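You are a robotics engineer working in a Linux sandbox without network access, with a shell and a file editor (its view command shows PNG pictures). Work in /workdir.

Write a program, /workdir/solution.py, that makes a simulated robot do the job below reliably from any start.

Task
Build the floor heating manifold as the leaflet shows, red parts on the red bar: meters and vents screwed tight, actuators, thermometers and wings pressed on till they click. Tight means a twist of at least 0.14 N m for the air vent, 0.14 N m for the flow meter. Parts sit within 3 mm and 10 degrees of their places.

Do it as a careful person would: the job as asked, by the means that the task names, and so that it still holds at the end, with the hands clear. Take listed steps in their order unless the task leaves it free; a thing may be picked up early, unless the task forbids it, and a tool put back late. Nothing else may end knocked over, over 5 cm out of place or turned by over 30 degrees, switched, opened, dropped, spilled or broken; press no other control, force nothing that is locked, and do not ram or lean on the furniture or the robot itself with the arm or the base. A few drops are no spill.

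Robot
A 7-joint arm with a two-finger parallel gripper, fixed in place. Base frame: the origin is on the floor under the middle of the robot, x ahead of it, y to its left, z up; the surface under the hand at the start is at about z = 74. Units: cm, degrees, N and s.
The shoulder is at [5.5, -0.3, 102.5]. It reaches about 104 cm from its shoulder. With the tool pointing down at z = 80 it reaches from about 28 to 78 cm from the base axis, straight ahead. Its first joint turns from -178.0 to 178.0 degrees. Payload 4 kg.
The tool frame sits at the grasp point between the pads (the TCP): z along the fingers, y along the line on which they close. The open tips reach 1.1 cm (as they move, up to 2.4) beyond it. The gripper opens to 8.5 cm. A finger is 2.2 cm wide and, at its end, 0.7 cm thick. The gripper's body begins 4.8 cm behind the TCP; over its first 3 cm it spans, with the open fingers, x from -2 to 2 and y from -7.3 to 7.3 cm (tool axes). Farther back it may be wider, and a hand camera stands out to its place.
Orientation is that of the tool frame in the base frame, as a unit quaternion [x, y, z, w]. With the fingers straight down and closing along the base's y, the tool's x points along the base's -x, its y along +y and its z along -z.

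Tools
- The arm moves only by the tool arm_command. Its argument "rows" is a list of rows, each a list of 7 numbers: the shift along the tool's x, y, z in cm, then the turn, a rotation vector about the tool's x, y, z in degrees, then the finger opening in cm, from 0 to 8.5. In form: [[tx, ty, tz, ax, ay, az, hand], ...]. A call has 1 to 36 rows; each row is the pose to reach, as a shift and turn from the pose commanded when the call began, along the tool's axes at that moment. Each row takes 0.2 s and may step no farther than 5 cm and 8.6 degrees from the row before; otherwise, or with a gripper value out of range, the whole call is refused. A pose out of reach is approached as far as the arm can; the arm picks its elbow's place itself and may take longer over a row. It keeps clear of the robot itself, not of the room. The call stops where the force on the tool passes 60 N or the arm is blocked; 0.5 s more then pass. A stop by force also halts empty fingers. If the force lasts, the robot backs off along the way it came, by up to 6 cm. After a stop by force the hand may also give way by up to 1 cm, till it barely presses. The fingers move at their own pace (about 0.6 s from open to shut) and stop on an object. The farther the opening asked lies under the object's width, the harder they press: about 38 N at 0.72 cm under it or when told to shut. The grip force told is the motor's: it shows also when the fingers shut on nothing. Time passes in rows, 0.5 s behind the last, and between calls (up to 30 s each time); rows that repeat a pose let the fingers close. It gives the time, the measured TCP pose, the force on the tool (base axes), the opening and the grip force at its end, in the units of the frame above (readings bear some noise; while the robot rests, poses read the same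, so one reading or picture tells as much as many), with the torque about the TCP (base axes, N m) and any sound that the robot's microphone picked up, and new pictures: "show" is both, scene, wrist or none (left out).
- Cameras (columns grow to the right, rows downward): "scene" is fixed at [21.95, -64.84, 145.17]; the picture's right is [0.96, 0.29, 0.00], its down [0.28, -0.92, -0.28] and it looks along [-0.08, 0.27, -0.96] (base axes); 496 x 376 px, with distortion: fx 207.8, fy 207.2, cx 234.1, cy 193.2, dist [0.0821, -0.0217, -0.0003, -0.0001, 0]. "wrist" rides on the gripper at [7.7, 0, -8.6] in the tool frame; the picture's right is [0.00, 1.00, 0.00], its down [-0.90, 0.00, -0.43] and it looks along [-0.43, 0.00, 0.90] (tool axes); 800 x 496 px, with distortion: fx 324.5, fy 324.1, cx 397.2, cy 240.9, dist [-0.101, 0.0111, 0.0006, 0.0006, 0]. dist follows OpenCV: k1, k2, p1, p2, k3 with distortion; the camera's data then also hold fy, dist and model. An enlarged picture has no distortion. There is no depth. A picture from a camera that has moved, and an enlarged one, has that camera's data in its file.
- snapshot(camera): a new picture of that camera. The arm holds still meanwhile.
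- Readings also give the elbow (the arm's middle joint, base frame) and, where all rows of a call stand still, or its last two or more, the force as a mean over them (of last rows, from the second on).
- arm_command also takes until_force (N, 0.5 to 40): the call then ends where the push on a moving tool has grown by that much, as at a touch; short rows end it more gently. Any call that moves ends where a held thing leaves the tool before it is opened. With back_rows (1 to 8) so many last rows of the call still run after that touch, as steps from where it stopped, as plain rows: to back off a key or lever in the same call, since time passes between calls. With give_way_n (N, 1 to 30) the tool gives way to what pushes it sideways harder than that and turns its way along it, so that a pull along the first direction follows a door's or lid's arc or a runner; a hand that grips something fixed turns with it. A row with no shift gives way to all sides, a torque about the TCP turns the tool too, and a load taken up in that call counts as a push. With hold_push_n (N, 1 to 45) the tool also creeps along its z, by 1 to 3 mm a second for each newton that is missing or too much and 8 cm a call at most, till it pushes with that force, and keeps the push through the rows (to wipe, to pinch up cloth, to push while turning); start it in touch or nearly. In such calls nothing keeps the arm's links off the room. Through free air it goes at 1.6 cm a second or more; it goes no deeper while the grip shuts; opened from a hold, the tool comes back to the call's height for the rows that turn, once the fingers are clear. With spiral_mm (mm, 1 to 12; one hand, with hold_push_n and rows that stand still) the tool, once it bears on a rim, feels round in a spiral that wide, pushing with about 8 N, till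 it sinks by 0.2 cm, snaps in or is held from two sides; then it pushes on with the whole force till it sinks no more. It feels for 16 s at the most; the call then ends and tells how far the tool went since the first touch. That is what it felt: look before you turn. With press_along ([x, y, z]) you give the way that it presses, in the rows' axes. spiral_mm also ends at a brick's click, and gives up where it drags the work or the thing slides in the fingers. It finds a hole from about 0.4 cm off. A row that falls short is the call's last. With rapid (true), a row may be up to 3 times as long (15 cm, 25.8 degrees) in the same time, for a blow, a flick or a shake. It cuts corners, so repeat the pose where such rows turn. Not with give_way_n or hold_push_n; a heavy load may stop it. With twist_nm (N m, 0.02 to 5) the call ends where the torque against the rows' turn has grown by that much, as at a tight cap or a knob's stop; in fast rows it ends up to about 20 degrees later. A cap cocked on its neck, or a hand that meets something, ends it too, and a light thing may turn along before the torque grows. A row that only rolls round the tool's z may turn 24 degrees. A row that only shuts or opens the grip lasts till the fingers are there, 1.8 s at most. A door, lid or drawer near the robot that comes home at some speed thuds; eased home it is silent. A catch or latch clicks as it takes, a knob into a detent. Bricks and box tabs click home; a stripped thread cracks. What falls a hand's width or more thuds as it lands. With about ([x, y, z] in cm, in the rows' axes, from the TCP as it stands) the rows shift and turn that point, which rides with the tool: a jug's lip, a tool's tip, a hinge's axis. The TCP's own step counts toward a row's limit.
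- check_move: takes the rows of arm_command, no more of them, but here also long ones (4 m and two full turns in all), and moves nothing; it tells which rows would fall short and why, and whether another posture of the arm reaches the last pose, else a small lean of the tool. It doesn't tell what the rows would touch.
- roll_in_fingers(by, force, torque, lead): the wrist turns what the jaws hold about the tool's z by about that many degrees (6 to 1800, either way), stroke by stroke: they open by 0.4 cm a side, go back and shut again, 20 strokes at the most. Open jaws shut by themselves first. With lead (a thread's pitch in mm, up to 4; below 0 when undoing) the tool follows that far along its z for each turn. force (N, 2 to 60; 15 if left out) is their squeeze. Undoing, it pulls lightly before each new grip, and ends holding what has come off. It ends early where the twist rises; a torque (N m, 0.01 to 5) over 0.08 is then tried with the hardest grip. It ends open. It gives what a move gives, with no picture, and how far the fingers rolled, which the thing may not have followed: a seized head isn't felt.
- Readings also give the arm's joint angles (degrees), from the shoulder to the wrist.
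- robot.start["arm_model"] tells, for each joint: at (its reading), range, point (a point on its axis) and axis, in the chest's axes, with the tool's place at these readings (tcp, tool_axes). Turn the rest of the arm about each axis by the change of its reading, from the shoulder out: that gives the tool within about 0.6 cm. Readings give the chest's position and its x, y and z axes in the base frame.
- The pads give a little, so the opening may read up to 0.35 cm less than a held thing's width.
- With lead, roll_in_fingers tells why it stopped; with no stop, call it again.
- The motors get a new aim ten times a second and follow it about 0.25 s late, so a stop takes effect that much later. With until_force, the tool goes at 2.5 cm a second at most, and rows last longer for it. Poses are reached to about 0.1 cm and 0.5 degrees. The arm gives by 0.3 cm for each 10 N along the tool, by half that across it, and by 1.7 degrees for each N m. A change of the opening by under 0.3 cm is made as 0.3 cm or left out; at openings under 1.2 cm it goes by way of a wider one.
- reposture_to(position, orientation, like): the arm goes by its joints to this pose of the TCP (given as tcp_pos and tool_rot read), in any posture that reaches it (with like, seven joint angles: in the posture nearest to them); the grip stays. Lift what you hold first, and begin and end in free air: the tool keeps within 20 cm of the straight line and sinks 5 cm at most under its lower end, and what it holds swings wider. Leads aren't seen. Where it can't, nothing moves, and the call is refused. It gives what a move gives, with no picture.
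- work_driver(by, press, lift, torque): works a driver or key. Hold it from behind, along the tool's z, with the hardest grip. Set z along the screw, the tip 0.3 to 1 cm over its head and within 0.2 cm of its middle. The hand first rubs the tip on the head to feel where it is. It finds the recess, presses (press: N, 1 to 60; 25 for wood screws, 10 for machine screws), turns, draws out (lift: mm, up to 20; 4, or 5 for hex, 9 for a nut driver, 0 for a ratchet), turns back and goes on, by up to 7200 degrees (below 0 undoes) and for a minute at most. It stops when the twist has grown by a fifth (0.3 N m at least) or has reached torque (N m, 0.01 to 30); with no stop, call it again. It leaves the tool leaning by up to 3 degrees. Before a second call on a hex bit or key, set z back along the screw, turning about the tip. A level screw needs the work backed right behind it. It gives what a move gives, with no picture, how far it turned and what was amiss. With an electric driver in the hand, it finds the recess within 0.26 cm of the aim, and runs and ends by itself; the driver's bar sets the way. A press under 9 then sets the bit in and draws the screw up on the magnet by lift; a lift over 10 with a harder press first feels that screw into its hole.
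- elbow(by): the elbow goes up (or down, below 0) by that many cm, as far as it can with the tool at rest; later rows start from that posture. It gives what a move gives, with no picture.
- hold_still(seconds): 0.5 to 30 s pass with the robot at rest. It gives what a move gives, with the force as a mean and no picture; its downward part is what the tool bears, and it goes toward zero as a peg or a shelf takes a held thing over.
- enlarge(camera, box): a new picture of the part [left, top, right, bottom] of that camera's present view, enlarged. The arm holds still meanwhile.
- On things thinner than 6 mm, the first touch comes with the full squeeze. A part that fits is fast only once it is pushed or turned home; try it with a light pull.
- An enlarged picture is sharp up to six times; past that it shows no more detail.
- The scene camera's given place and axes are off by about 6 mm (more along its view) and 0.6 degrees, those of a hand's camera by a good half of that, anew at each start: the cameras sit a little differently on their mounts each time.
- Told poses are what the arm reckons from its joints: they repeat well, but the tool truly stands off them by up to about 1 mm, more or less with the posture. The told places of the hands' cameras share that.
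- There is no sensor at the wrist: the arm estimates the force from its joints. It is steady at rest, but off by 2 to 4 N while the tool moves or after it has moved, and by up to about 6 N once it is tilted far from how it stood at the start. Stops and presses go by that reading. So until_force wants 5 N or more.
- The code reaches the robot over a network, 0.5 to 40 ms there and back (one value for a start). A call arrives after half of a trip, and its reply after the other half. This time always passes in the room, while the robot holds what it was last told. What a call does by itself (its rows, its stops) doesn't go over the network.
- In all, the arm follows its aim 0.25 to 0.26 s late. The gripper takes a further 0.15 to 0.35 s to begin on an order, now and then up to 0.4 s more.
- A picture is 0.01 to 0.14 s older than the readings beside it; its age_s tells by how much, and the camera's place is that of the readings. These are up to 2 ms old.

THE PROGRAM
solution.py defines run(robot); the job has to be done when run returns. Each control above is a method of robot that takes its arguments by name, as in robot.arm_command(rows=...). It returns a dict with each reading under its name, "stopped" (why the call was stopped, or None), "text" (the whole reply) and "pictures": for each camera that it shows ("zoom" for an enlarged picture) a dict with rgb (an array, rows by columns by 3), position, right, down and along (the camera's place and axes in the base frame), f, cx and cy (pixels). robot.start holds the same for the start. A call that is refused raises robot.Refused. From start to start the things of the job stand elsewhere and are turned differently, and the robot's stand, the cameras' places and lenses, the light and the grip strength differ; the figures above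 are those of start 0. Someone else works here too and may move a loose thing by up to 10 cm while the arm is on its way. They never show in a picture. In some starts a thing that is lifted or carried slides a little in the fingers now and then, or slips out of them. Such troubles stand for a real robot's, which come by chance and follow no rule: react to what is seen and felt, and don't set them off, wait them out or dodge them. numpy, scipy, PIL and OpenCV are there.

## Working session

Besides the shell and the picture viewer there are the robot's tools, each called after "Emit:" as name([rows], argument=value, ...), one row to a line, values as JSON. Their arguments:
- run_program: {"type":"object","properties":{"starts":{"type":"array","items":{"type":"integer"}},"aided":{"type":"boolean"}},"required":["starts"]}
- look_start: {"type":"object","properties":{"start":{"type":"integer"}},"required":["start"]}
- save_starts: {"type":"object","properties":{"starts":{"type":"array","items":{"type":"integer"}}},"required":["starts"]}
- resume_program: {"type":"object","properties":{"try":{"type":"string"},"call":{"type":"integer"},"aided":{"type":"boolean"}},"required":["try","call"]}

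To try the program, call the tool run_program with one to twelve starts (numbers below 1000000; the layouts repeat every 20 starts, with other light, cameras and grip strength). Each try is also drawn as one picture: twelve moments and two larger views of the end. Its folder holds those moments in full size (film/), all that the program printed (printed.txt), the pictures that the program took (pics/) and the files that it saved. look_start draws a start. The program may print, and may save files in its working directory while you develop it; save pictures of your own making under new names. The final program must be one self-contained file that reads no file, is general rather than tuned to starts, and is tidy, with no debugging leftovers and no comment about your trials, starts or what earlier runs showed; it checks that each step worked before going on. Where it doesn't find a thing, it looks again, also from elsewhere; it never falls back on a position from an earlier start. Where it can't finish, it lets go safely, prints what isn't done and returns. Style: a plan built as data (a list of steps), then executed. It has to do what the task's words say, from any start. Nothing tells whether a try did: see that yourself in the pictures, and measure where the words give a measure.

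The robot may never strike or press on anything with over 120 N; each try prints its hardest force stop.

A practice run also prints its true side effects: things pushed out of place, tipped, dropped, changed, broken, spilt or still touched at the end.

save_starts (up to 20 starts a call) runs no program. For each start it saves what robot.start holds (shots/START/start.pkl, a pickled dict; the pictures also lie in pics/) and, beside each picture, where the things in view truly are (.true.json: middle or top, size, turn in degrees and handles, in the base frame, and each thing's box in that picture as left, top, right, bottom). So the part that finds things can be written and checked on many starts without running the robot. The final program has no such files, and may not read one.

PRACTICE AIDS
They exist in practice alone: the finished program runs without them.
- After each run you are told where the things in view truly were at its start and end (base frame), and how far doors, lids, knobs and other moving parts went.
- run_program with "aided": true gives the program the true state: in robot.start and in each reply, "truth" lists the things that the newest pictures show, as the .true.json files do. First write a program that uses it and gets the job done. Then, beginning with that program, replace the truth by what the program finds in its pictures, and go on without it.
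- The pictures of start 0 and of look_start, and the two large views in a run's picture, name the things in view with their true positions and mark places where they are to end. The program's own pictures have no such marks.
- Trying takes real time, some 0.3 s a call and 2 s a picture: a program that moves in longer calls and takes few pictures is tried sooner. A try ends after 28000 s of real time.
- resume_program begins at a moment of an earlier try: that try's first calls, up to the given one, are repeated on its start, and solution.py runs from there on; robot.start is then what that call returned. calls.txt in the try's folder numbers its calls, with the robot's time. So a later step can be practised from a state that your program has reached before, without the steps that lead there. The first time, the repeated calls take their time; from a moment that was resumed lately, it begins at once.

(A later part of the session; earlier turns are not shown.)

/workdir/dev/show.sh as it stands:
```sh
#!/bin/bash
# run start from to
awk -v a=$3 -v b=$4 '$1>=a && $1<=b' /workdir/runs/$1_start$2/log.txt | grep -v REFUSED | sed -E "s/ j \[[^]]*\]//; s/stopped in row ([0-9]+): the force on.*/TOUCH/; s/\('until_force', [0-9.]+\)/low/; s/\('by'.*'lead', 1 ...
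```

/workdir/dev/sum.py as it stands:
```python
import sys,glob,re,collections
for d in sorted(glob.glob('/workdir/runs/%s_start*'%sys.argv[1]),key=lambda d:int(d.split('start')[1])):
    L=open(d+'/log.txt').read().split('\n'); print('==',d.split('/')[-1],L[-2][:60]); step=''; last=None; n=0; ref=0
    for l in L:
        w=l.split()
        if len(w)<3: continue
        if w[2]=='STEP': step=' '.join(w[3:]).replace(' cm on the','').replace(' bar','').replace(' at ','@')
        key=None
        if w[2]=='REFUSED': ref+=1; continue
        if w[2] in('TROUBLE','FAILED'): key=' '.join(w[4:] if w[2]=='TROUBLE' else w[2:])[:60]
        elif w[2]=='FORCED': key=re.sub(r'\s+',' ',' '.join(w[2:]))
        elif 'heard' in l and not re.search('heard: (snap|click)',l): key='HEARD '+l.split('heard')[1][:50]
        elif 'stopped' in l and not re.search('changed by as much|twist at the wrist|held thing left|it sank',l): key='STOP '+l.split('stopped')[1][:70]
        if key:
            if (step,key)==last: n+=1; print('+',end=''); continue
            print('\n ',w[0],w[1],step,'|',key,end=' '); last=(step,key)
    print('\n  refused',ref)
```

Emit:
run_program(starts=[20,21,22,23,26,29,32,33,34,36,38,39], aided=true)

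```text
start 20: the program ran to its end; ended at 2138 s after 900 calls; force stops 0; side effects: none; picture: runs/018_start20/film.png
truly, at the start (base frame, cm): heating manifold middle [34.0, -44.9, 78.1], turned -134.0 degrees; locking ring middle [60.2, -18.7, 75.2], turned 127.0 degrees; valve insert middle [8.2, -58.3, 76.0], turned 91.0 degrees; locking ring middle [54.4, -9.9, 75.2], turned -119.0 degrees; valve insert middle [2.9, -67.1, 76.0], turned 16.0 degrees; valve insert middle [-0.7, -62.5, 76.0], turned -123.0 degrees; locking ring middle [47.0, -24.0, 75.2], turned -135.0 degrees; air vent middle [43.8, -13.0, 76.2], turned 163.0 degrees; flow meter middle [62.4, -31.8, 75.2], turned -169.0 degrees; pipe thermometer middle [41.7, -18.8, 76.0], turned -135.0 degrees; air vent middle [24.0, -71.4, 75.6], turned 27.0 degrees; pipe thermometer middle [-8.2, -58.6, 75.5], turned -64.0 degrees; valve actuator middle [6.7, -75.3, 77.4], turned -135.0 degrees; valve wing middle [12.1, -73.6, 75.5], turned 136.0 degrees; valve actuator middle [17.0, -58.7, 76.6], turned 176.0 degrees; flow meter middle [54.9, -23.1, 75.8], turned 29.0 degrees
truly, at the end (base frame, cm): heating manifold middle [34.0, -44.9, 78.1], turned -134.0 degrees; locking ring middle [25.2, -46.9, 83.9], turned 62.0 degrees; locking ring middle [28.7, -43.3, 83.9], turned 144.0 degrees; locking ring middle [32.1, -39.7, 83.9], turned 153.0 degrees; air vent middle [21.4, -50.9, 83.8], turned -15.0 degrees; flow meter middle [28.7, -43.3, 84.0], turned 144.0 degrees; pipe thermometer middle [35.9, -35.7, 82.3], turned -135.0 degrees; air vent middle [28.6, -57.8, 83.8], turned -175.0 degrees; pipe thermometer middle [43.1, -42.6, 82.3], turned -134.0 degrees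; valve actuator middle [39.3, -46.6, 83.6], turned -116.0 degrees; valve wing middle [46.9, -38.6, 82.4], turned -134.0 degrees; valve actuator middle [35.9, -50.2, 83.6], turned 167.0 degrees; flow meter middle [32.1, -39.7, 84.0], turned 1.0 degrees; valve wing middle [39.7, -31.7, 82.4], turned 46.0 degrees; valve actuator middle [32.4, -53.8, 83.6], turned 165.0 degrees; flow meter middle [25.2, -46.9, 84.0], turned 6.0 degrees

start 21: the program ran to its end; ended at 2767 s after 1094 calls; force stops 0; side effects: none; picture: runs/018_start21/film.png
truly, at the start (base frame, cm): heating manifold middle [52.8, -5.3, 78.1], turned -5.0 degrees; locking ring middle [67.2, 39.1, 74.6], turned -168.0 degrees; valve insert middle [49.4, -24.7, 76.0], turned -55.0 degrees; locking ring middle [49.6, 30.0, 75.2], turned -94.0 degrees; valve insert middle [41.9, -40.6, 76.0], turned -19.0 degrees; valve insert middle [49.0, -33.3, 76.1], turned 151.0 degrees; locking ring middle [49.0, 22.0, 75.2], turned -94.0 degrees; air vent middle [44.1, 24.3, 76.2], turned -160.0 degrees; flow meter middle [54.7, 40.5, 75.8], turned 3.0 degrees; pipe thermometer middle [56.3, 31.7, 76.0], turned 74.0 degrees; air vent middle [38.4, -33.4, 76.2], turned 81.0 degrees; pipe thermometer middle [39.6, -26.2, 76.0], turned 116.0 degrees; valve actuator middle [55.9, -44.2, 77.4], turned -93.0 degrees; valve wing middle [64.4, -40.2, 74.9], turned -76.0 degrees; valve actuator middle [56.8, -28.3, 77.4], turned -93.0 degrees; flow meter middle [63.9, 30.3, 75.6], turned 43.0 degrees
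truly, at the end (base frame, cm): heating manifold middle [52.6, -5.3, 78.1], turned -4.0 degrees; locking ring middle [59.8, -10.9, 83.9], turned 166.0 degrees; locking ring middle [54.7, -10.5, 83.9], turned -172.0 degrees; locking ring middle [49.7, -10.1, 83.9], turned -121.0 degrees; air vent middle [65.2, -11.3, 83.8], turned -81.0 degrees; flow meter middle [59.7, -10.9, 84.0], turned -117.0 degrees; pipe thermometer middle [44.3, -9.7, 82.3], turned -4.0 degrees; air vent middle [65.9, -1.3, 83.8], turned 68.0 degrees; pipe thermometer middle [45.0, 0.2, 82.3], turned -4.0 degrees; valve actuator middle [50.5, -0.2, 83.6], turned -46.0 degrees; valve wing middle [39.5, 0.6, 82.4], turned -4.0 degrees; valve actuator middle [60.5, -0.9, 83.6], turned -56.0 degrees; flow meter middle [54.7, -10.5, 84.0], turned -65.0 degrees; valve wing middle [38.8, -9.3, 82.4], turned -4.0 degrees; valve actuator middle [55.5, -0.5, 83.6], turned -43.0 degrees; flow meter middle [49.7, -10.2, 84.0], turned 51.0 degrees

start 22: the program ran to its end; ended at 2094 s after 902 calls; force stops 0; side effects: none; picture: runs/018_start22/film.png
truly, at the start (base frame, cm): heating manifold middle [38.3, -45.5, 78.1], turned 139.0 degrees; locking ring middle [57.3, -19.5, 75.2], turned -25.0 degrees; valve insert middle [-0.1, -71.8, 76.0], turned 55.0 degrees; locking ring middle [63.4, -39.8, 74.6], turned 125.0 degrees; valve insert middle [4.0, -73.1, 76.1], turned -136.0 degrees; valve insert middle [5.1, -59.2, 76.0], turned 108.0 degrees; locking ring middle [61.7, -23.1, 75.2], turned -120.0 degrees; air vent middle [69.0, -19.9, 76.2], turned -154.0 degrees; flow meter middle [58.8, -12.2, 75.7], turned 101.0 degrees; pipe thermometer middle [53.3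, -27.4, 76.0], turned 42.0 degrees; air vent middle [3.2, -66.1, 76.2], turned 32.0 degrees; pipe thermometer middle [10.9, -51.4, 76.0], turned 92.0 degrees; valve actuator middle [9.2, -78.5, 77.4], turned -136.0 degrees; valve wing middle [28.2, -73.9, 74.9], turned 178.0 degrees; valve actuator middle [20.9, -66.4, 76.6], turned 20.0 degrees; flow meter middle [70.0, -32.4, 75.2], turned 120.0 degrees
truly, at the end (base frame, cm): heating manifold middle [38.1, -45.7, 78.1], turned 139.0 degrees; locking ring middle [43.3, -43.6, 83.9], turned 93.0 degrees; air vent middle [25.0, -41.0, 83.8], turned 24.0 degrees; flow meter middle [43.3, -43.6, 84.0], turned 27.0 degrees; pipe thermometer middle [47.4, -47.2, 82.3], turned 138.0 degrees; air vent middle [31.6, -33.4, 83.8], turned -107.0 degrees; pipe thermometer middle [40.9, -54.7, 82.3], turned 139.0 degrees; valve actuator middle [36.7, -51.1, 83.6], turned -108.0 degrees; valve wing middle [45.1, -58.3, 82.4], turned 139.0 degrees; valve actuator middle [33.0, -47.9, 83.6], turned -178.0 degrees; flow meter middle [35.7, -37.0, 84.0], turned -58.0 degrees; valve wing middle [51.6, -50.8, 82.4], turned -40.0 degrees; valve actuator middle [29.2, -44.6, 83.6], turned 92.0 degrees; manifold leaflet middle [56.6, -70.4, 87.3], turned -131.0 degrees; return parts board middle [9.6, -67.6, 74.8], turned -136.0 degrees; supply parts board middle [55.5, -21.8, 74.8], turned -135.0 degrees

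start 23: the program ran to its end; ended at 2232 s after 968 calls; force stops 0; side effects: none; picture: runs/018_start23/film.png
truly, at the start (base frame, cm): heating manifold middle [57.6, 6.6, 78.1], turned -90.0 degrees; locking ring middle [50.4, 45.4, 75.2], turned 90.0 degrees; valve insert middle [58.1, -17.2, 76.0], turned 91.0 degrees; locking ring middle [70.9, 31.4, 74.6], turned -142.0 degrees; valve insert middle [55.5, -33.5, 76.1], turned -90.0 degrees; valve insert middle [52.4, -24.8, 76.0], turned 135.0 degrees; locking ring middle [55.5, 31.5, 75.2], turned -90.0 degrees; air vent middle [70.3, 48.4, 75.8], turned -16.0 degrees; flow meter middle [57.9, 36.4, 75.7], turned -37.0 degrees; pipe thermometer middle [48.0, 31.5, 76.0], turned -90.0 degrees; air vent middle [72.8, -18.5, 75.6], turned 68.0 degrees; pipe thermometer middle [51.0, -14.4, 76.0], turned -86.0 degrees; valve actuator middle [62.5, -36.0, 76.6], turned -66.0 degrees; valve wing middle [49.9, -30.8, 75.5], turned -69.0 degrees; valve actuator middle [63.0, -17.5, 77.4], turned -90.0 degrees; flow meter middle [60.5, 42.2, 75.7], turned 33.0 degrees
truly, at the end (base frame, cm): heating manifold middle [57.4, 6.6, 78.1], turned -90.0 degrees; locking ring middle [52.4, 4.0, 83.9], turned 100.0 degrees; locking ring middle [52.5, -1.0, 83.9], turned 153.0 degrees; locking ring middle [52.3, 9.1, 83.9], turned -35.0 degrees; air vent middle [62.4, -6.4, 83.8], turned -107.0 degrees; flow meter middle [52.4, 9.0, 84.0], turned 116.0 degrees; pipe thermometer middle [52.3, 14.5, 82.3], turned -90.0 degrees; air vent middle [52.4, -6.5, 83.8], turned -143.0 degrees; pipe thermometer middle [62.3, 14.6, 82.3], turned -90.0 degrees; valve actuator middle [62.4, -0.9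, 83.6], turned 17.0 degrees; valve wing middle [62.3, 20.1, 82.4], turned -90.0 degrees; valve actuator middle [62.4, 9.1, 83.6], turned -64.0 degrees; flow meter middle [52.4, 4.0, 84.0], turned 9.0 degrees; valve wing middle [52.3, 20.0, 82.4], turned -90.0 degrees; valve actuator middle [62.4, 4.1, 83.6], turned -175.0 degrees; flow meter middle [52.4, -1.0, 84.0], turned -145.0 degrees

start 26: the program ran to its end; ended at 2361 s after 999 calls; force stops 1, the hardest at 60 N; side effects: none; picture: runs/018_start26/film.png
truly, at the start (base frame, cm): heating manifold middle [34.9, 38.5, 78.1], turned -47.0 degrees; locking ring middle [14.7, 51.9, 75.2], turned 120.0 degrees; valve insert middle [50.8, 24.0, 76.0], turned 115.0 degrees; locking ring middle [0.9, 56.6, 75.2], turned -68.0 degrees; valve insert middle [64.2, 30.9, 75.4], turned 125.0 degrees; valve insert middle [54.6, 18.5, 76.0], turned 115.0 degrees; locking ring middle [10.3, 57.7, 75.2], turned 56.0 degrees; air vent middle [7.7, 50.1, 76.2], turned 163.0 degrees; flow meter middle [10.0, 73.2, 75.7], turned -25.0 degrees; pipe thermometer middle [-4.2, 61.7, 76.0], turned -29.0 degrees; air vent middle [72.0, 23.5, 75.6], turned -83.0 degrees; pipe thermometer middle [47.5, 16.9, 76.0], turned 6.0 degrees; valve actuator middle [68.2, 13.8, 77.4], turned -45.0 degrees; valve wing middle [60.4, 4.5, 75.5], turned 157.0 degrees; valve actuator middle [56.9, 25.1, 77.4], turned -45.0 degrees; flow meter middle [22.9, 73.6, 75.2], turned 24.0 degrees
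truly, at the end (base frame, cm): heating manifold middle [34.5, 37.5, 78.1], turned -46.0 degrees; locking ring middle [29.2, 35.8, 83.9], turned -1.0 degrees; pipe thermometer middle [25.3, 39.8, 82.3], turned -47.0 degrees; air vent middle [47.2, 31.7, 83.8], turned -67.0 degrees; pipe thermometer middle [32.5, 46.7, 82.3], turned -47.0 degrees; valve actuator middle [39.8, 39.2, 83.6], turned 31.0 degrees; valve wing middle [28.7, 50.7, 82.4], turned 134.0 degrees; valve actuator middle [36.4, 42.8, 83.6], turned -14.0 degrees; valve wing middle [21.5, 43.7, 82.4], turned -46.0 degrees; valve actuator middle [43.3, 35.6, 83.6], turned -73.0 degrees; flow meter middle [29.2, 35.8, 84.0], turned 121.0 degrees; supply parts board middle [11.4, 60.1, 74.8], turned -45.0 degrees; manifold leaflet middle [54.1, 63.7, 87.3], turned -38.0 degrees

start 29: the program ran to its end; ended at 2453 s after 1063 calls; force stops 0; side effects: none; picture: runs/018_start29/film.png
truly, at the start (base frame, cm): heating manifold middle [54.6, -13.5, 78.1], turned -91.0 degrees; locking ring middle [59.1, 14.3, 75.2], turned -170.0 degrees; valve insert middle [44.6, -56.1, 76.0], turned -179.0 degrees; locking ring middle [60.2, 26.0, 75.2], turned 62.0 degrees; valve insert middle [59.7, -42.2, 76.0], turned -173.0 degrees; valve insert middle [71.9, -39.4, 75.4], turned -102.0 degrees; locking ring middle [71.7, 12.8, 74.6], turned 123.0 degrees; air vent middle [52.6, 22.2, 76.2], turned -95.0 degrees; flow meter middle [52.9, 15.5, 75.8], turned -113.0 degrees; pipe thermometer middle [43.2, 13.7, 76.0], turned 24.0 degrees; air vent middle [55.2, -48.8, 76.2], turned 80.0 degrees; pipe thermometer middle [49.3, -34.7, 76.0], turned 53.0 degrees; valve actuator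 middle [64.8, -54.9, 76.6], turned 74.0 degrees; valve wing middle [45.1, -43.2, 75.5], turned 33.0 degrees; valve actuator middle [63.0, -37.5, 77.4], turned -90.0 degrees; flow meter middle [65.5, 20.8, 75.9], turned -158.0 degrees
truly, at the end (base frame, cm): heating manifold middle [54.4, -13.6, 78.1], turned -91.0 degrees; locking ring middle [49.2, -21.0, 83.9], turned 177.0 degrees; locking ring middle [49.3, -15.9, 83.9], turned -34.0 degrees; locking ring middle [49.4, -11.0, 83.9], turned 17.0 degrees; air vent middle [49.1, -26.4, 83.8], turned -173.0 degrees; flow meter middle [49.4, -15.9, 84.0], turned 48.0 degrees; pipe thermometer middle [49.6, -5.4, 82.3], turned -92.0 degrees; air vent middle [59.1, -26.7, 83.8], turned -117.0 degrees; pipe thermometer middle [59.6, -5.7, 82.3], turned -92.0 degrees; valve actuator middle [59.3, -21.2, 83.6], turned -26.0 degrees; valve wing middle [59.7, -0.2, 82.4], turned -92.0 degrees; valve actuator middle [59.5, -11.2, 83.6], turned -65.0 degrees; flow meter middle [49.3, -20.9, 84.0], turned -11.0 degrees; valve wing middle [49.7, 0.1, 82.4], turned 88.0 degrees; valve actuator middle [59.4, -16.2, 83.6], turned 72.0 degrees; flow meter middle [49.5, -10.9, 84.0], turned 112.0 degrees

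start 32: the program ran to its end; ended at 2107 s after 909 calls; force stops 0; side effects: none; picture: runs/018_start32/film.png
truly, at the start (base frame, cm): heating manifold middle [58.0, 0.1, 78.1], turned 171.0 degrees; locking ring middle [53.2, 40.7, 75.2], turned 12.0 degrees; valve insert middle [47.9, -30.1, 76.0], turned 36.0 degrees; locking ring middle [63.5, 24.8, 75.2], turned -164.0 degrees; valve insert middle [61.6, -38.2, 76.0], turned 82.0 degrees; valve insert middle [54.4, -39.3, 76.0], turned -144.0 degrees; locking ring middle [71.9, 27.5, 74.6], turned 6.0 degrees; air vent middle [53.7, 21.9, 76.2], turned -21.0 degrees; flow meter middle [60.4, 37.7, 75.7], turned -75.0 degrees; pipe thermometer middle [71.2, 33.0, 75.4], turned -179.0 degrees; air vent middle [44.9, -36.9, 76.2], turned -177.0 degrees; pipe thermometer middle [47.7, -23.7, 76.0], turned -29.0 degrees; valve actuator middle [63.0, -43.5, 77.4], turned -90.0 degrees; valve wing middle [69.1, -41.3, 75.1], turned -68.0 degrees; valve actuator middle [65.0, -26.1, 76.6], turned -48.0 degrees; flow meter middle [70.9, 39.5, 75.1], turned 156.0 degrees
truly, at the end (base frame, cm): heating manifold middle [58.1, 0.1, 78.1], turned 171.0 degrees; locking ring middle [56.4, 5.4, 83.9], turned -76.0 degrees; locking ring middle [61.3, 4.7, 83.9], turned 131.0 degrees; locking ring middle [51.4, 6.2, 83.9], turned -41.0 degrees; air vent middle [46.0, 7.0, 83.8], turned -56.0 degrees; flow meter middle [56.3, 5.4, 84.0], turned -75.0 degrees; pipe thermometer middle [66.7, 3.9, 82.3], turned 171.0 degrees; air vent middle [44.4, -2.9, 83.8], turned -72.0 degrees; pipe thermometer middle [65.2, -6.0, 82.3], turned 170.0 degrees; valve actuator middle [59.8, -5.2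, 83.6], turned -62.0 degrees; valve wing middle [70.6, -6.8, 82.5], turned 169.0 degrees; valve actuator middle [54.8, -4.4, 83.6], turned 92.0 degrees; flow meter middle [51.4, 6.2, 84.0], turned -75.0 degrees; valve wing middle [72.1, 3.0, 82.4], turned -8.0 degrees; valve actuator middle [49.9, -3.7, 83.6], turned -101.0 degrees; flow meter middle [61.3, 4.7, 84.0], turned 127.0 degrees

start 33: the program ran to its end; ended at 2204 s after 953 calls; force stops 0; side effects: none; picture: runs/018_start33/film.png
truly, at the start (base frame, cm): heating manifold middle [51.2, -0.8, 78.1], turned 174.0 degrees; locking ring middle [67.1, 36.1, 74.6], turned 78.0 degrees; valve insert middle [53.3, -18.8, 76.0], turned -66.0 degrees; locking ring middle [56.5, 37.6, 75.2], turned -18.0 degrees; valve insert middle [54.4, -35.8, 76.0], turned 60.0 degrees; valve insert middle [53.2, -28.0, 76.0], turned 6.0 degrees; locking ring middle [48.8, 26.5, 75.2], turned -89.0 degrees; air vent middle [39.7, 38.5, 76.2], turned 1.0 degrees; flow meter middle [50.9, 34.3, 75.7], turned 10.0 degrees; pipe thermometer middle [41.3, 26.3, 76.0], turned -89.0 degrees; air vent middle [66.7, -26.6, 75.6], turned 13.0 degrees; pipe thermometer middle [35.7, -40.7, 75.5], turned -162.0 degrees; valve actuator middle [59.8, -39.8, 76.6], turned 74.0 degrees; valve wing middle [64.6, -31.9, 75.0], turned -168.0 degrees; valve actuator middle [58.9, -22.2, 76.6], turned -124.0 degrees; flow meter middle [68.0, 45.1, 75.2], turned -15.0 degrees
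truly, at the end (base frame, cm): heating manifold middle [51.2, -0.9, 78.1], turned 174.0 degrees; locking ring middle [49.3, 4.2, 83.9], turned 19.0 degrees; locking ring middle [44.3, 4.8, 83.9], turned -30.0 degrees; locking ring middle [54.2, 3.7, 83.9], turned -119.0 degrees; air vent middle [38.8, 5.4, 83.8], turned 49.0 degrees; flow meter middle [54.2, 3.8, 84.0], turned -119.0 degrees; pipe thermometer middle [59.7, 3.2, 82.3], turned 173.0 degrees; air vent middle [37.8, -4.6, 83.8], turned 95.0 degrees; pipe thermometer middle [58.6, -6.8, 82.3], turned 174.0 degrees; valve actuator middle [48.2, -5.7, 83.6], turned 24.0 degrees; valve wing middle [64.1, -7.3, 82.4], turned 174.0 degrees; valve actuator middle [43.2, -5.1, 83.6], turned -99.0 degrees; flow meter middle [44.3, 4.8, 84.0], turned -132.0 degrees; valve wing middle [65.2, 2.6, 82.4], turned 174.0 degrees; valve actuator middle [53.2, -6.2, 83.6], turned -59.0 degrees; flow meter middle [49.2, 4.3, 84.0], turned -68.0 degrees

start 34: the program ran to its end; ended at 2141 s after 898 calls; force stops 0; side effects: none; picture: runs/018_start34/film.png
truly, at the start (base frame, cm): heating manifold middle [40.8, 36.7, 78.1], turned -49.0 degrees; locking ring middle [25.4, 59.2, 75.2], turned -139.0 degrees; valve insert middle [40.4, 13.9, 75.1], turned 48.0 degrees; locking ring middle [11.9, 58.2, 75.2], turned -74.0 degrees; valve insert middle [56.7, 12.7, 76.0], turned 140.0 degrees; valve insert middle [60.9, 14.1, 76.0], turned -124.0 degrees; locking ring middle [23.3, 71.5, 74.6], turned -164.0 degrees; air vent middle [12.3, 50.5, 76.2], turned -23.0 degrees; flow meter middle [10.8, 69.3, 75.9], turned -3.0 degrees; pipe thermometer middle [15.2, 45.6, 76.0], turned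 -45.0 degrees; air vent middle [67.2, 28.0, 75.6], turned -3.0 degrees; pipe thermometer middle [53.9, 19.5, 76.0], turned -154.0 degrees; valve actuator middle [74.4, 10.8, 76.6], turned -174.0 degrees; valve wing middle [71.1, 23.8, 74.9], turned 42.0 degrees; valve actuator middle [60.5, 21.6, 77.4], turned -45.0 degrees; flow meter middle [16.6, 75.4, 75.6], turned 10.0 degrees
truly, at the end (base frame, cm): heating manifold middle [40.9, 36.6, 78.1], turned -49.0 degrees; locking ring middle [38.7, 31.5, 83.9], turned -150.0 degrees; locking ring middle [35.5, 35.2, 83.9], turned 162.0 degrees; locking ring middle [41.9, 27.6, 83.9], turned -137.0 degrees; air vent middle [45.6, 23.5, 83.8], turned -61.0 degrees; pipe thermometer middle [31.8, 39.4, 82.3], turned -50.0 degrees; air vent middle [53.1, 30.0, 83.8], turned -13.0 degrees; pipe thermometer middle [39.4, 45.9, 82.3], turned -49.0 degrees; valve actuator middle [49.5, 34.2, 83.6], turned -94.0 degrees; valve wing middle [35.8, 50.1, 82.4], turned -49.0 degrees; valve actuator middle [43.0, 41.7, 83.6], turned -14.0 degrees; flow meter middle [35.4, 35.2, 84.0], turned -63.0 degrees; valve wing middle [28.3, 43.5, 82.4], turned -49.0 degrees; valve actuator middle [46.3, 38.0, 83.6], turned 3.0 degrees; flow meter middle [42.0, 27.6, 84.0], turned -96.0 degrees; manifold leaflet middle [61.0, 59.7, 87.3], turned -51.0 degrees

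start 36: the program ran to its end; ended at 2463 s after 1059 calls; force stops 0; side effects: none; picture: runs/018_start36/film.png
truly, at the start (base frame, cm): heating manifold middle [31.4, -50.0, 78.1], turned -134.0 degrees; locking ring middle [56.6, -17.1, 75.2], turned 43.0 degrees; valve insert middle [7.6, -63.0, 76.1], turned -35.0 degrees; locking ring middle [54.5, -24.0, 75.2], turned 154.0 degrees; valve insert middle [11.2, -69.0, 76.0], turned -133.0 degrees; valve insert middle [15.1, -78.6, 76.0], turned -41.0 degrees; locking ring middle [59.9, -42.9, 74.6], turned -63.0 degrees; air vent middle [68.3, -34.2, 75.6], turned -54.0 degrees; flow meter middle [64.6, -21.2, 75.8], turned 28.0 degrees; pipe thermometer middle [41.2, -22.9, 76.0], turned -168.0 degrees; air vent middle [10.4, -76.1, 76.2], turned 170.0 degrees; pipe thermometer middle [3.5, -59.7, 76.0], turned 110.0 degrees; valve actuator middle [9.1, -83.4, 76.6], turned 55.0 degrees; valve wing middle [-3.9, -71.8, 75.7], turned -135.0 degrees; valve actuator middle [16.7, -66.0, 76.6], turned 106.0 degrees; flow meter middle [60.4, -28.8, 75.7], turned 162.0 degrees
truly, at the end (base frame, cm): heating manifold middle [31.3, -50.0, 78.1], turned -134.0 degrees; locking ring middle [29.5, -44.7, 83.9], turned -33.0 degrees; locking ring middle [26.1, -48.4, 83.9], turned 96.0 degrees; locking ring middle [22.5, -51.9, 83.9], turned -163.0 degrees; air vent middle [18.7, -55.9, 83.8], turned 23.0 degrees; flow meter middle [26.0, -48.3, 84.0], turned -72.0 degrees; pipe thermometer middle [33.3, -40.8, 82.3], turned -134.0 degrees; air vent middle [25.9, -62.8, 83.8], turned -37.0 degrees; pipe thermometer middle [40.5, -47.7, 82.3], turned -134.0 degrees; valve actuator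 middle [36.7, -51.7, 83.6], turned -179.0 degrees; valve wing middle [44.3, -43.8, 82.4], turned -134.0 degrees; valve actuator middle [33.2, -55.3, 83.6], turned 42.0 degrees; flow meter middle [29.5, -44.7, 84.0], turned 20.0 degrees; valve wing middle [37.1, -36.8, 82.4], turned 46.0 degrees; valve actuator middle [29.7, -58.9, 83.6], turned -30.0 degrees; flow meter middle [22.5, -51.9, 84.0], turned -117.0 degrees

start 38: the program ran to its end; ended at 2655 s after 1105 calls; force stops 0; side effects: none; picture: runs/018_start38/film.png
truly, at the start (base frame, cm): heating manifold middle [39.7, -35.5, 78.1], turned 43.0 degrees; locking ring middle [71.9, -8.1, 75.2], turned -77.0 degrees; valve insert middle [27.3, -53.5, 76.0], turned -72.0 degrees; locking ring middle [85.0, -18.9, 74.6], turned 11.0 degrees; valve insert middle [21.3, -56.7, 76.1], turned 76.0 degrees; valve insert middle [31.2, -70.1, 75.4], turned -54.0 degrees; locking ring middle [61.7, -22.6, 75.2], turned 81.0 degrees; air vent middle [64.2, -4.1, 76.2], turned -30.0 degrees; flow meter middle [57.5, -13.1, 75.8], turned -115.0 degrees; pipe thermometer middle [52.7, -15.2, 76.0], turned -135.0 degrees; air vent middle [12.8, -52.2, 76.2], turned -130.0 degrees; pipe thermometer middle [18.0, -49.9, 76.0], turned -135.0 degrees; valve actuator middle [17.3, -71.8, 77.4], turned -135.0 degrees; valve wing middle [5.8, -59.0, 75.5], turned -178.0 degrees; valve actuator middle [30.0, -61.5, 76.6], turned 143.0 degrees; flow meter middle [70.6, -34.0, 75.2], turned -43.0 degrees
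truly, at the end (base frame, cm): heating manifold middle [39.8, -35.5, 78.1], turned 43.0 degrees; locking ring middle [45.1, -37.4, 83.9], turned 131.0 degrees; locking ring middle [48.7, -34.0, 83.9], turned -132.0 degrees; locking ring middle [41.5, -40.9, 83.9], turned 19.0 degrees; air vent middle [52.7, -30.2, 83.8], turned 36.0 degrees; flow meter middle [41.4, -40.9, 84.0], turned -149.0 degrees; pipe thermometer middle [37.4, -44.6, 82.3], turned 43.0 degrees; air vent middle [45.8, -22.9, 83.8], turned -124.0 degrees; pipe thermometer middle [30.6, -37.4, 82.3], turned 43.0 degrees; valve actuator middle [34.5, -33.6, 83.6], turned -91.0 degrees; valve wing middle [26.6, -41.2, 82.4], turned -137.0 degrees; valve actuator middle [41.8, -26.7, 83.6], turned -106.0 degrees; flow meter middle [45.1, -37.4, 84.0], turned -116.0 degrees; valve wing middle [37.0, -34.6, 76.1], turned 77.0 degrees; valve actuator middle [38.2, -30.2, 83.6], turned 110.0 degrees; flow meter middle [48.7, -34.0, 84.0], turned -44.0 degrees
FAILED red wing at -16 cm on the red bar no such part is to be found where it can be gripped

start 39: the program ran to its end; ended at 2075 s after 878 calls; force stops 0; side effects: none; picture: runs/018_start39/film.png
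truly, at the start (base frame, cm): heating manifold middle [31.8, -36.1, 78.1], turned -135.0 degrees; locking ring middle [48.1, -17.7, 75.2], turned -11.0 degrees; valve insert middle [14.2, -54.0, 76.0], turned 88.0 degrees; locking ring middle [50.3, -11.8, 75.2], turned 158.0 degrees; valve insert middle [1.4, -62.9, 76.1], turned -135.0 degrees; valve insert middle [8.0, -52.0, 76.0], turned 104.0 degrees; locking ring middle [65.2, -22.4, 74.6], turned 88.0 degrees; air vent middle [58.2, -9.4, 76.2], turned 45.0 degrees; flow meter middle [62.9, -13.7, 75.7], turned 101.0 degrees; pipe thermometer middle [41.9, -10.3, 76.0], turned -138.0 degrees; air vent middle [21.3, -72.2, 75.6], turned 138.0 degrees; pipe thermometer middle [-6.3, -61.0, 76.0], turned -113.0 degrees; valve actuator middle [8.0, -68.8, 76.6], turned 16.0 degrees; valve wing middle [3.9, -60.1, 75.5], turned -49.0 degrees; valve actuator middle [19.0, -58.7, 76.6], turned -71.0 degrees; flow meter middle [60.1, -17.5, 75.7], turned 139.0 degrees
truly, at the end (base frame, cm): heating manifold middle [31.2, -35.9, 78.1], turned -134.0 degrees; locking ring middle [29.3, -30.7, 83.9], turned -84.0 degrees; locking ring middle [25.9, -34.3, 83.9], turned 100.0 degrees; locking ring middle [22.4, -37.9, 83.9], turned 28.0 degrees; air vent middle [25.8, -48.8, 83.8], turned 48.0 degrees; flow meter middle [25.9, -34.3, 84.0], turned -21.0 degrees; pipe thermometer middle [33.2, -26.7, 82.3], turned -136.0 degrees; air vent middle [18.6, -41.8, 83.8], turned 101.0 degrees; pipe thermometer middle [40.4, -33.7, 82.3], turned -135.0 degrees; valve actuator middle [29.6, -44.8, 83.6], turned 178.0 degrees; valve wing middle [44.2, -29.7, 82.4], turned 46.0 degrees; valve actuator middle [33.1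, -41.2, 83.6], turned -25.0 degrees; flow meter middle [22.4, -37.8, 84.0], turned -35.0 degrees; valve wing middle [37.0, -22.8, 82.4], turned -136.0 degrees; valve actuator middle [36.5, -37.6, 83.6], turned -103.0 degrees; flow meter middle [29.4, -30.7, 84.0], turned -1.0 degrees
```

```bash
cd /workdir; python dev/sum.py 018 | cut -c1-420; grep -h GLIDE runs/018*/log.txt | awk '{print $4,($5>0)}' | sort | uniq -c; grep -H "GLIDE False" runs/018*/log.txt | cut -c10-100 | head -30
```

```text
== 018_start20  900 2138 END cpu 108 rss 291

  refused 0
== 018_start21 1093 2767 END cpu 257 rss 318

  407 1138 valve insert@0 blue | travel : the arm finds no way 
  456 1278 valve insert@0 blue | advance : the part is not where it was +
  521 1442 valve insert@5 blue | travel : the arm finds no way 
  553 1531 valve insert@5 blue | advance : the part is not where it was +
  797 2154 air vent@10.5 blue | advance : the fingers met something on the way to the part 
  refused 1
== 018_start22  902 2094 END cpu 122 rss 289

  47 126 flow meter@-5 red | FORCED 1 [ 59.02 -12.72 82.97] 
  49 130 flow meter@-5 red | travel : the part slipped out 
  refused 0
== 018_start23  968 2232 END cpu 129 rss 292

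  709 1797 actuator@5 blue | HEARD : thud stopped: the held thing left the tool; the  
  709 1797 actuator@5 blue | travel : the part slipped out 
  889 2094 blue wing@-16 blue | HEARD : thud stopped: the held thing left the tool; the  
  889 2094 blue wing@-16 blue | travel : the part slipped out 
  refused 0
== 018_start26  999 2361 END cpu 127 rss 293

  377 1054 valve insert@-5 blue | FORCED 1 [36.8 43.27 87.2 ] 
  379 1060 valve insert@-5 blue | travel : the part slipped out 
  391 1081 valve insert@-5 blue | make_fast : the part is not on its seat 
  422 1149 valve insert@-5 blue | STOP  in row 10: the force on the tool passed its limit at 60 N (the 
  423 1150 valve insert@-5 blue | HEARD : thud stops so far: 1, the hardest at 60 N 
  432 1163 valve insert@-5 blue | make_fast : the part is not on its seat 
  607 1458 air vent@10.5 red | travel : the part slipped out 
  refused 0
== 018_start29 1063 2453 END cpu 163 rss 300

  47 129 flow meter@-5 red | travel : the part slipped out +
  180 476 flow meter@0 red | travel : the part slipped out 
  541 1319 air vent@10.5 red | travel : the part slipped out 
  740 1889 actuator@0 blue | FORCED 1 [ 62.42 -34.19 87.56] 
  742 1892 actuator@0 blue | travel : the part slipped out 
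  refused 0
== 018_start32  909 2107 END cpu 114 rss 292

  602 1601 actuator@-5 blue | FORCED 1 [ 53.81 -29.21 84.99] 
  604 1606 actuator@-5 blue | travel : the part slipped out 
  refused 0
== 018_start33  953 2204 END cpu 124 rss 300

  295 888 locking ring@0 red | FORCED 1 [49.25 4.24 91.65] 
  296 894 locking ring@0 red | HEARD : thud 
  297 895 locking ring@0 red | travel : the part slipped out 
  310 916 locking ring@0 red | make_fast : the part is not on its seat 
  352 990 locking ring@5 red | FORCED 1 [53.71 36.41 82.78] 
  354 994 locking ring@5 red | travel : the part slipped out 
  802 1949 red wing@-16 red | FORCED 1 [47.03 45.09 83.18] 
  804 1952 red wing@-16 red | travel : the part slipped out 
  879 2083 blue wing@-16 blue | FORCED 1 [ 57.38 -32.19 83.22] 
  881 2088 blue wing@-16 blue | travel : the part slipped out 
  refused 0
== 018_start34  898 2141 END cpu 116 rss 292

  554 1453 air vent@10.5 blue | travel : the part slipped out 
  645 1718 actuator@0 blue | FORCED 1 [65.1 16.1 84.14] 
  647 1727 actuator@0 blue | travel : the part slipped out 
  refused 0
== 018_start36 1059 2463 END cpu 153 rss 298

  49 131 flow meter@-5 red | HEARD : thud stopped in row 5: the held thing left the t 
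  49 131 flow meter@-5 red | travel : the part slipped out +
  141 419 flow meter@0 red | travel : the part slipped out ++
  328 881 flow meter@5 red | travel : the part slipped out 
  737 1917 actuator@-5 blue | HEARD : thud 
  738 1918 actuator@-5 blue | travel : the part slipped out 
  745 1927 actuator@-5 blue | travel : the arm finds no way 
  827 2073 actuator@0 blue | FORCED 1 [ 28.92 -57.04 91.98] 
  829 2079 actuator@0 blue | travel : the part slipped out 
  refused 0
== 018_start38 1105 2655 END cpu 186 rss 300

  490 1264 air vent@10.5 red | FORCED 0.25 [64.4 -4.2 80.92] 
  836 2080 red wing@-16 red | FORCED 1 [ 36.59 -45.02 90.33] 
  838 2086 red wing@-16 red | travel : the part slipped out 
  896 2219 red wing@-16 red | travel : the arm finds no way 
  916 2260 red wing@-16 red | advance : the part is not where it was 
  973 2393 red wing@-16 red | travel : the arm finds no way +
  1042 2551 red wing@-16 red | carry_out : no such part is to be found where it can be grip 
  1042 2551 red wing@-16 red | FAILED red wing at -16 cm on the red bar no such part is to  
  refused 0
== 018_start39  878 2075 END cpu 103 rss 291

  797 1953 red wing@-16 red | FORCED 0.25 [ 37.54 -22.99 85.36] 
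  799 1956 red wing@-16 red | seat_load : the part slipped out 
  refused 0
     30 False 0
    229 False 1
    151 True 1
start20/log.txt:  48  139 GLIDE False 1 [ 19.   4.  47.   2. -37.  -9.  24.]
start20/log.txt: 139  409 GLIDE False 1 [ 22.   4.  45.   1. -35.  -9.  28.]
start20/log.txt: 158  447 GLIDE False 1 [ 20.  -1.  32.  -2. -18.   8.  16.]
start20/log.txt: 214  659 GLIDE False 1 [ 23.   8.  60.   2. -51. -14.  31.]
start20/log.txt: 233  698 GLIDE False 1 [ 19.  -1.  32.  -3. -19.   9.  16.]
start20/log.txt: 290  902 GLIDE False 1 [ 14.   1.  22.   1. -12.   1.  10.]
start20/log.txt: 310  934 GLIDE False 1 [ 18.   2.  29.   1. -16.   2.  14.]
start20/log.txt: 330  966 GLIDE False 1 [ 11.   0.  18.   0. -10.   1.   9.]
start20/log.txt: 413 1088 GLIDE False 1 [ 26.   8.  56.   2. -43. -13.  34.]
start20/log.txt: 432 1126 GLIDE False 1 [ 10.  -2.  18.  -3. -11.   6.   8.]
start20/log.txt: 488 1329 GLIDE False 1 [ 11.  -2.  20.  -1. -20.   4.  15.]
start20/log.txt: 507 1362 GLIDE False 1 [ -7.  -0. -26.  -1.  23.  -3. -10.]
start20/log.txt: 613 1664 GLIDE False 1 [-16.   4. -42.  -1.  39. -10. -22.]
start20/log.txt: 664 1747 GLIDE False 1 [ 14.   1.  36.  -1. -33.   1.  19.]
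start20/log.txt: 684 1783 GLIDE False 1 [-10.   1. -28.  -1.  25.  -5. -13.]
start20/log.txt: 763 1916 GLIDE False 1 [-19.   4. -41.  -5.  29.  10. -20.]
start20/log.txt: 786 1949 GLIDE False 1 [ 16.  -2.  26.  -1. -19.   8.  17.]
start20/log.txt: 805 1982 GLIDE False 1 [ 22.   5.  51.   2. -37.  -7.  30.]
start20/log.txt: 824 2017 GLIDE False 1 [-19.   2. -28.  -2.  18.   4. -16.]
start20/log.txt: 848 2053 GLIDE False 1 [-11.   0. -26.  -3.  22.   4. -14.]
start20/log.txt: 867 2086 GLIDE False 1 [  7.  -1.  27.  -0. -24.   9.   4.]
start20/log.txt: 885 2119 GLIDE False 1 [-17.   4. -34.  -2.  25.   5. -18.]
start21/log.txt:  52  156 GLIDE False 1 [-14.   3. -41.  -1.  33.  -5. -19.]
start21/log.txt: 124  406 GLIDE False 2 [-23.  15. -71.  -2.  61.  -4. -39.]
start21/log.txt: 196  643 GLIDE False 1 [-15.   0. -27.  -2.  22.   7. -17.]
start21/log.txt: 214  671 GLIDE False 0 [  41.    4.    1.  -19.   73.   12. -104.]
start21/log.txt: 307  940 GLIDE False 1 [ 13.   0.  20.   1. -11.   1.  10.]
start21/log.txt: 365 1037 GLIDE False 1 [ -8.   1. -12.  -0.   8.   0.  -7.]
start21/log.txt: 708 1894 GLIDE False 1 [-10.   2. -19.  -1.  14.   1. -10.]
start21/log.txt: 730 1926 GLIDE False 1 [-17.   3. -37.  -1.  26.  -7. -21.]
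```

```bash
cd /workdir; s(){ echo "--- $*"; dev/show.sh 018 $1 $2 $3 ${4:-165}; }; s 29 38 47; s 29 60 72 | grep -B7 slipped; s 29 172 180; s 29 534 541; s 36 41 49; s 36 134 141; s 36 320 328; s 36 730 738
```

```text
--- 29 38 47
 38 117 . repo [65.8, -15.05, 93.42] F [-1.6, -1.0, -0.4] Tz -0.12 g 8.5
 39 120 . repo [63.12, 31.79, 83.92] F [0.1, -1.3, 0.2] Tz -0.06 g 8.5
 40 121 . arm_ [63.13, 31.75, 83.94] F [-0.9, -0.1, 0.5] Tz -0.08 g 3.98
 41 121 CONFIRM True [0.85] moved [0.04 0.02 0.] err [-2.36 10.97 -0.19] tilt 97/88 yaw -110/-158.0
 42 122 . arm_ [63.13, 31.76, 83.96] F [-0.9, -0.1, 0.2] Tz -0.05 g 3.98
 43 126 . arm_ low [63.17, 31.75, 77.98] F [0.1, -0.9, 0.8] Tz -0.05 g 3.98
 44 127 . arm_ [63.17, 31.75, 77.98] F [0.2, -0.6, 0.8] Tz -0.04 g 2.46
 45 127 NOTE [0.9] moved [0. 0. 0.] [0. -0. 0.] bias [0.07 0.04 -0.05] err [-2.16 10.88 -0.19] tilt 97/88 yaw -110/157.0
 46 128 . arm_ [63.14, 31.77, 79.94] F [-1.2, -1.0, -1.2] Tz -0.08 g 2.46
 47 129 . arm_ [62.44, 31.53, 85.63] F [0.3, -1.0, -0.6] Tz -0.2 g 0.0 stopped in row 4: the held thing left the tool; the commanded pose is 
 47 129 TROUBLE in travel : the part slipped out
--- 29 172 180
 172 466 . arm_ [52.47, 28.84, 84.34] F [-0.9, -2.1, -0.2] Tz -0.05 g 3.74
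 173 467 . arm_ [52.47, 28.83, 84.34] F [-0.9, -2.2, -0.4] Tz -0.06 g 4.1
 174 467 CONFIRM True [0.98] moved [0.06 -0.03 -0.] err [0.03 -0.02 0.21] tilt 0/0 yaw -0/55.0
 175 468 . arm_ [52.47, 28.83, 84.34] F [-0.9, -2.2, -0.5] Tz -0.05 g 4.1
 176 472 . arm_ low [52.52, 28.78, 78.3] F [-1.3, 0.5, 1.7] Tz -0.09 g 4.1
 177 473 . arm_ [52.52, 28.78, 78.3] F [-1.3, 0.4, 1.7] Tz -0.09 g 2.46
 178 473 NOTE [0.98] moved [0. 0. 0.] [0. 0. -0.] bias [0.04 0.02 -0.] err [0.02 -0.01 0.11] tilt 0/0 yaw -0/55.0
 179 474 . arm_ [52.49, 28.74, 80.24] F [-0.3, -0.6, -1.7] Tz -0.17 g 2.46
 180 476 . arm_ [51.74, 18.16, 85.73] F [-1.0, 1.4, -0.5] Tz -0.04 g 0.0 stopped in row 8: the held thing left the tool; the commanded pose is 
 180 476 TROUBLE in travel : the part slipped out
--- 29 534 541
 534 1310 . arm_ [52.54, 13.24, 86.1] F [-1.4, 0.0, -1.0] Tz -0.09 g 4.84
 535 1310 CONFIRM True [0.95] moved [-0.04 0.03 0.] err [-0.01 -0.01 0.01] tilt 0/0 yaw -20/56.0
 536 1310 . arm_ [52.43, 13.32, 86.08] F [-0.5, 0.0, -0.4] Tz -0.1 g 4.84
 537 1314 . arm_ low [52.51, 13.32, 80.16] F [-1.1, -0.4, 1.6] Tz -0.12 g 4.84
 538 1316 . arm_ [52.49, 13.3, 80.05] F [-0.7, -0.1, 0.7] Tz -0.16 g 3.16
 539 1316 NOTE [1.0] moved [0. 0. 0.] [-0. 0. -0.] bias [0.06 0.02 -0.17] err [-0.01 -0.01 -0.09] tilt 0/0 yaw -20/56.0
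 540 1317 . arm_ [52.46, 13.3, 82.14] F [-1.7, -0.3, -2.0] Tz 0.05 g 3.16
 541 1319 . arm_ [51.93, 7.32, 88.46] F [0.4, 0.5, -1.3] Tz -0.07 g 0.0 stopped in row 7: the held thing left the tool; the commanded pose is 
 541 1319 TROUBLE in travel : the part slipped out
--- 36 41 49
 41 121 . repo [56.31, -35.38, 83.49] F [0.6, -1.5, 3.2] Tz 0.13 g 8.51
 42 122 . arm_ [56.29, -35.38, 83.5] F [-0.3, -0.5, 3.3] Tz 0.0 g 3.27
 43 122 CONFIRM True [0.96] moved [-0.05 -0. 0.] err [-4.22 -6.77 0.04] tilt 97/97 yaw -22/162.0
 44 123 . arm_ [56.2, -35.45, 83.49] F [0.3, -0.5, 2.7] Tz 0.05 g 3.27
 45 127 . arm_ low [56.21, -35.47, 77.52] F [-0.4, -1.5, 2.4] Tz 0.14 g 3.27
 46 128 . arm_ [56.2, -35.47, 77.52] F [-0.5, -1.3, 2.3] Tz 0.15 g 2.47
 47 128 NOTE [0.99] moved [0. 0. 0.] [-0. -0. -0.] bias [0.06 0.02 -0.12] err [-4.24 -6.76 0.04] tilt 97/97 yaw -22/162.0
 48 129 . arm_ [56.21, -35.41, 79.42] F [-1.2, -0.9, 0.7] Tz 0.0 g 2.47
 48 129 GLIDE False 0 [-42. 13. -2. -31. -79. 12. 84.]
 49 131 . arm_ [56.25, -35.42, 91.67] F [0.0, -0.8, 0.8] Tz 0.06 g 0.0 heard: thud stopped in row 5: the held thing left the tool; the commanded pose is 
 49 131 TROUBLE in travel : the part slipped out
--- 36 134 141
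 134 411 . arm_ [57.1, -33.27, 83.75] F [1.7, -0.3, -1.9] Tz -0.01 g 4.64
 135 411 CONFIRM True [0.83] moved [0.03 0.03 -0.] err [-8.16 -14.46 -0.07] tilt 97/97 yaw -28/27.0
 136 412 . arm_ [57.1, -33.27, 83.75] F [1.7, -0.2, -2.0] Tz -0.02 g 4.64
 137 416 . arm_ low [57.09, -33.26, 77.74] F [2.0, -0.1, -1.1] Tz 0.08 g 4.64
 138 418 . arm_ [57.16, -33.24, 77.9] F [1.8, -1.1, 1.8] Tz 0.07 g 2.96
 139 418 NOTE [0.86] moved [0. 0. 0.] [-0. 0. 0.] bias [-0.01 0.09 -0.07] err [-8.14 -14.45 0.03] tilt 97/97 yaw -28/27.0
 140 419 . arm_ [57.11, -33.19, 79.77] F [1.4, 1.2, -2.0] Tz 0.04 g 2.96
 141 419 . arm_ [57.17, -33.22, 80.28] F [0.9, 0.9, -2.1] Tz 0.01 g 0.0 stopped in row 1: the held thing left the tool; the commanded pose is 
 141 419 TROUBLE in travel : the part slipped out
--- 36 320 328
 320 872 . arm_ [49.94, -33.18, 83.33] F [1.3, 1.6, -1.4] Tz 0.21 g 7.18
 321 873 . arm_ [49.95, -33.16, 83.26] F [1.1, 1.4, -1.6] Tz 0.15 g 3.99
 322 873 CONFIRM True [0.86] moved [-0. -0.02 0.] err [20.64 11.63 -8.29] tilt 97/0 yaw 129/20.0
 323 874 . arm_ [49.95, -33.25, 83.34] F [0.3, 2.2, -1.4] Tz 0.25 g 3.99
 324 878 . arm_ low [49.99, -33.25, 77.28] F [-0.1, 1.7, -0.8] Tz 0.35 g 3.99
 325 879 . arm_ [50.0, -33.26, 77.3] F [0.3, 1.3, -0.6] Tz 0.36 g 2.43
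 326 879 NOTE [0.89] moved [0. 0. 0.] [-0. 0. -0.] bias [0.03 0.06 -0.01] err [20.68 11.58 -8.29] tilt 97/0 yaw 129/20.0
 327 880 . arm_ [49.92, -33.19, 79.24] F [0.4, 2.9, -0.3] Tz 0.28 g 2.43
 328 881 . arm_ [49.93, -33.05, 84.24] F [-0.5, 1.8, -0.9] Tz 0.25 g 0.0 stopped in row 5: the held thing left the tool; the commanded pose is 
 328 881 TROUBLE in travel : the part slipped out
--- 36 730 738
 730 1908 . arm_ [9.75, -82.54, 83.88] F [1.6, 2.6, -0.7] Tz 0.15 g 5.66
 731 1908 CONFIRM True [1.0] moved [-0.2 0.14 0.] err [0.02 0.07 0.03] tilt 90/90 yaw 142/142.0
 732 1909 . arm_ [9.63, -82.38, 83.88] F [0.8, 2.1, -0.5] Tz 0.1 g 5.66
 733 1913 . arm_ low [9.57, -82.39, 77.88] F [1.1, 2.8, 1.1] Tz 0.13 g 5.66
 734 1915 . arm_ [9.58, -82.39, 77.91] F [1.2, 2.8, 1.2] Tz 0.13 g 3.95
 735 1915 NOTE [0.99] moved [0. 0. 0.] [0. -0. -0.] bias [0.03 0.05 -0.01] err [0.03 0.07 0.03] tilt 90/90 yaw 142/142.0
 736 1916 . arm_ [9.59, -82.43, 79.88] F [-0.1, 3.2, -2.3] Tz 0.22 g 3.95
 736 1916 GLIDE False 0 [35. 8. 6. -5. 101. -29. -28.]
 737 1917 . arm_ [9.59, -82.41, 88.0] F [1.7, 1.4, 0.0] Tz -0.06 g 3.69 heard: thud
 738 1918 . repo [9.56, -82.43, 88.01] F [2.4, 2.1, -0.1] Tz -0.05 g 0.0 stopped: the held thing left the tool; the commanded pose is now the m
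 738 1918 TROUBLE in travel : the part slipped out
```

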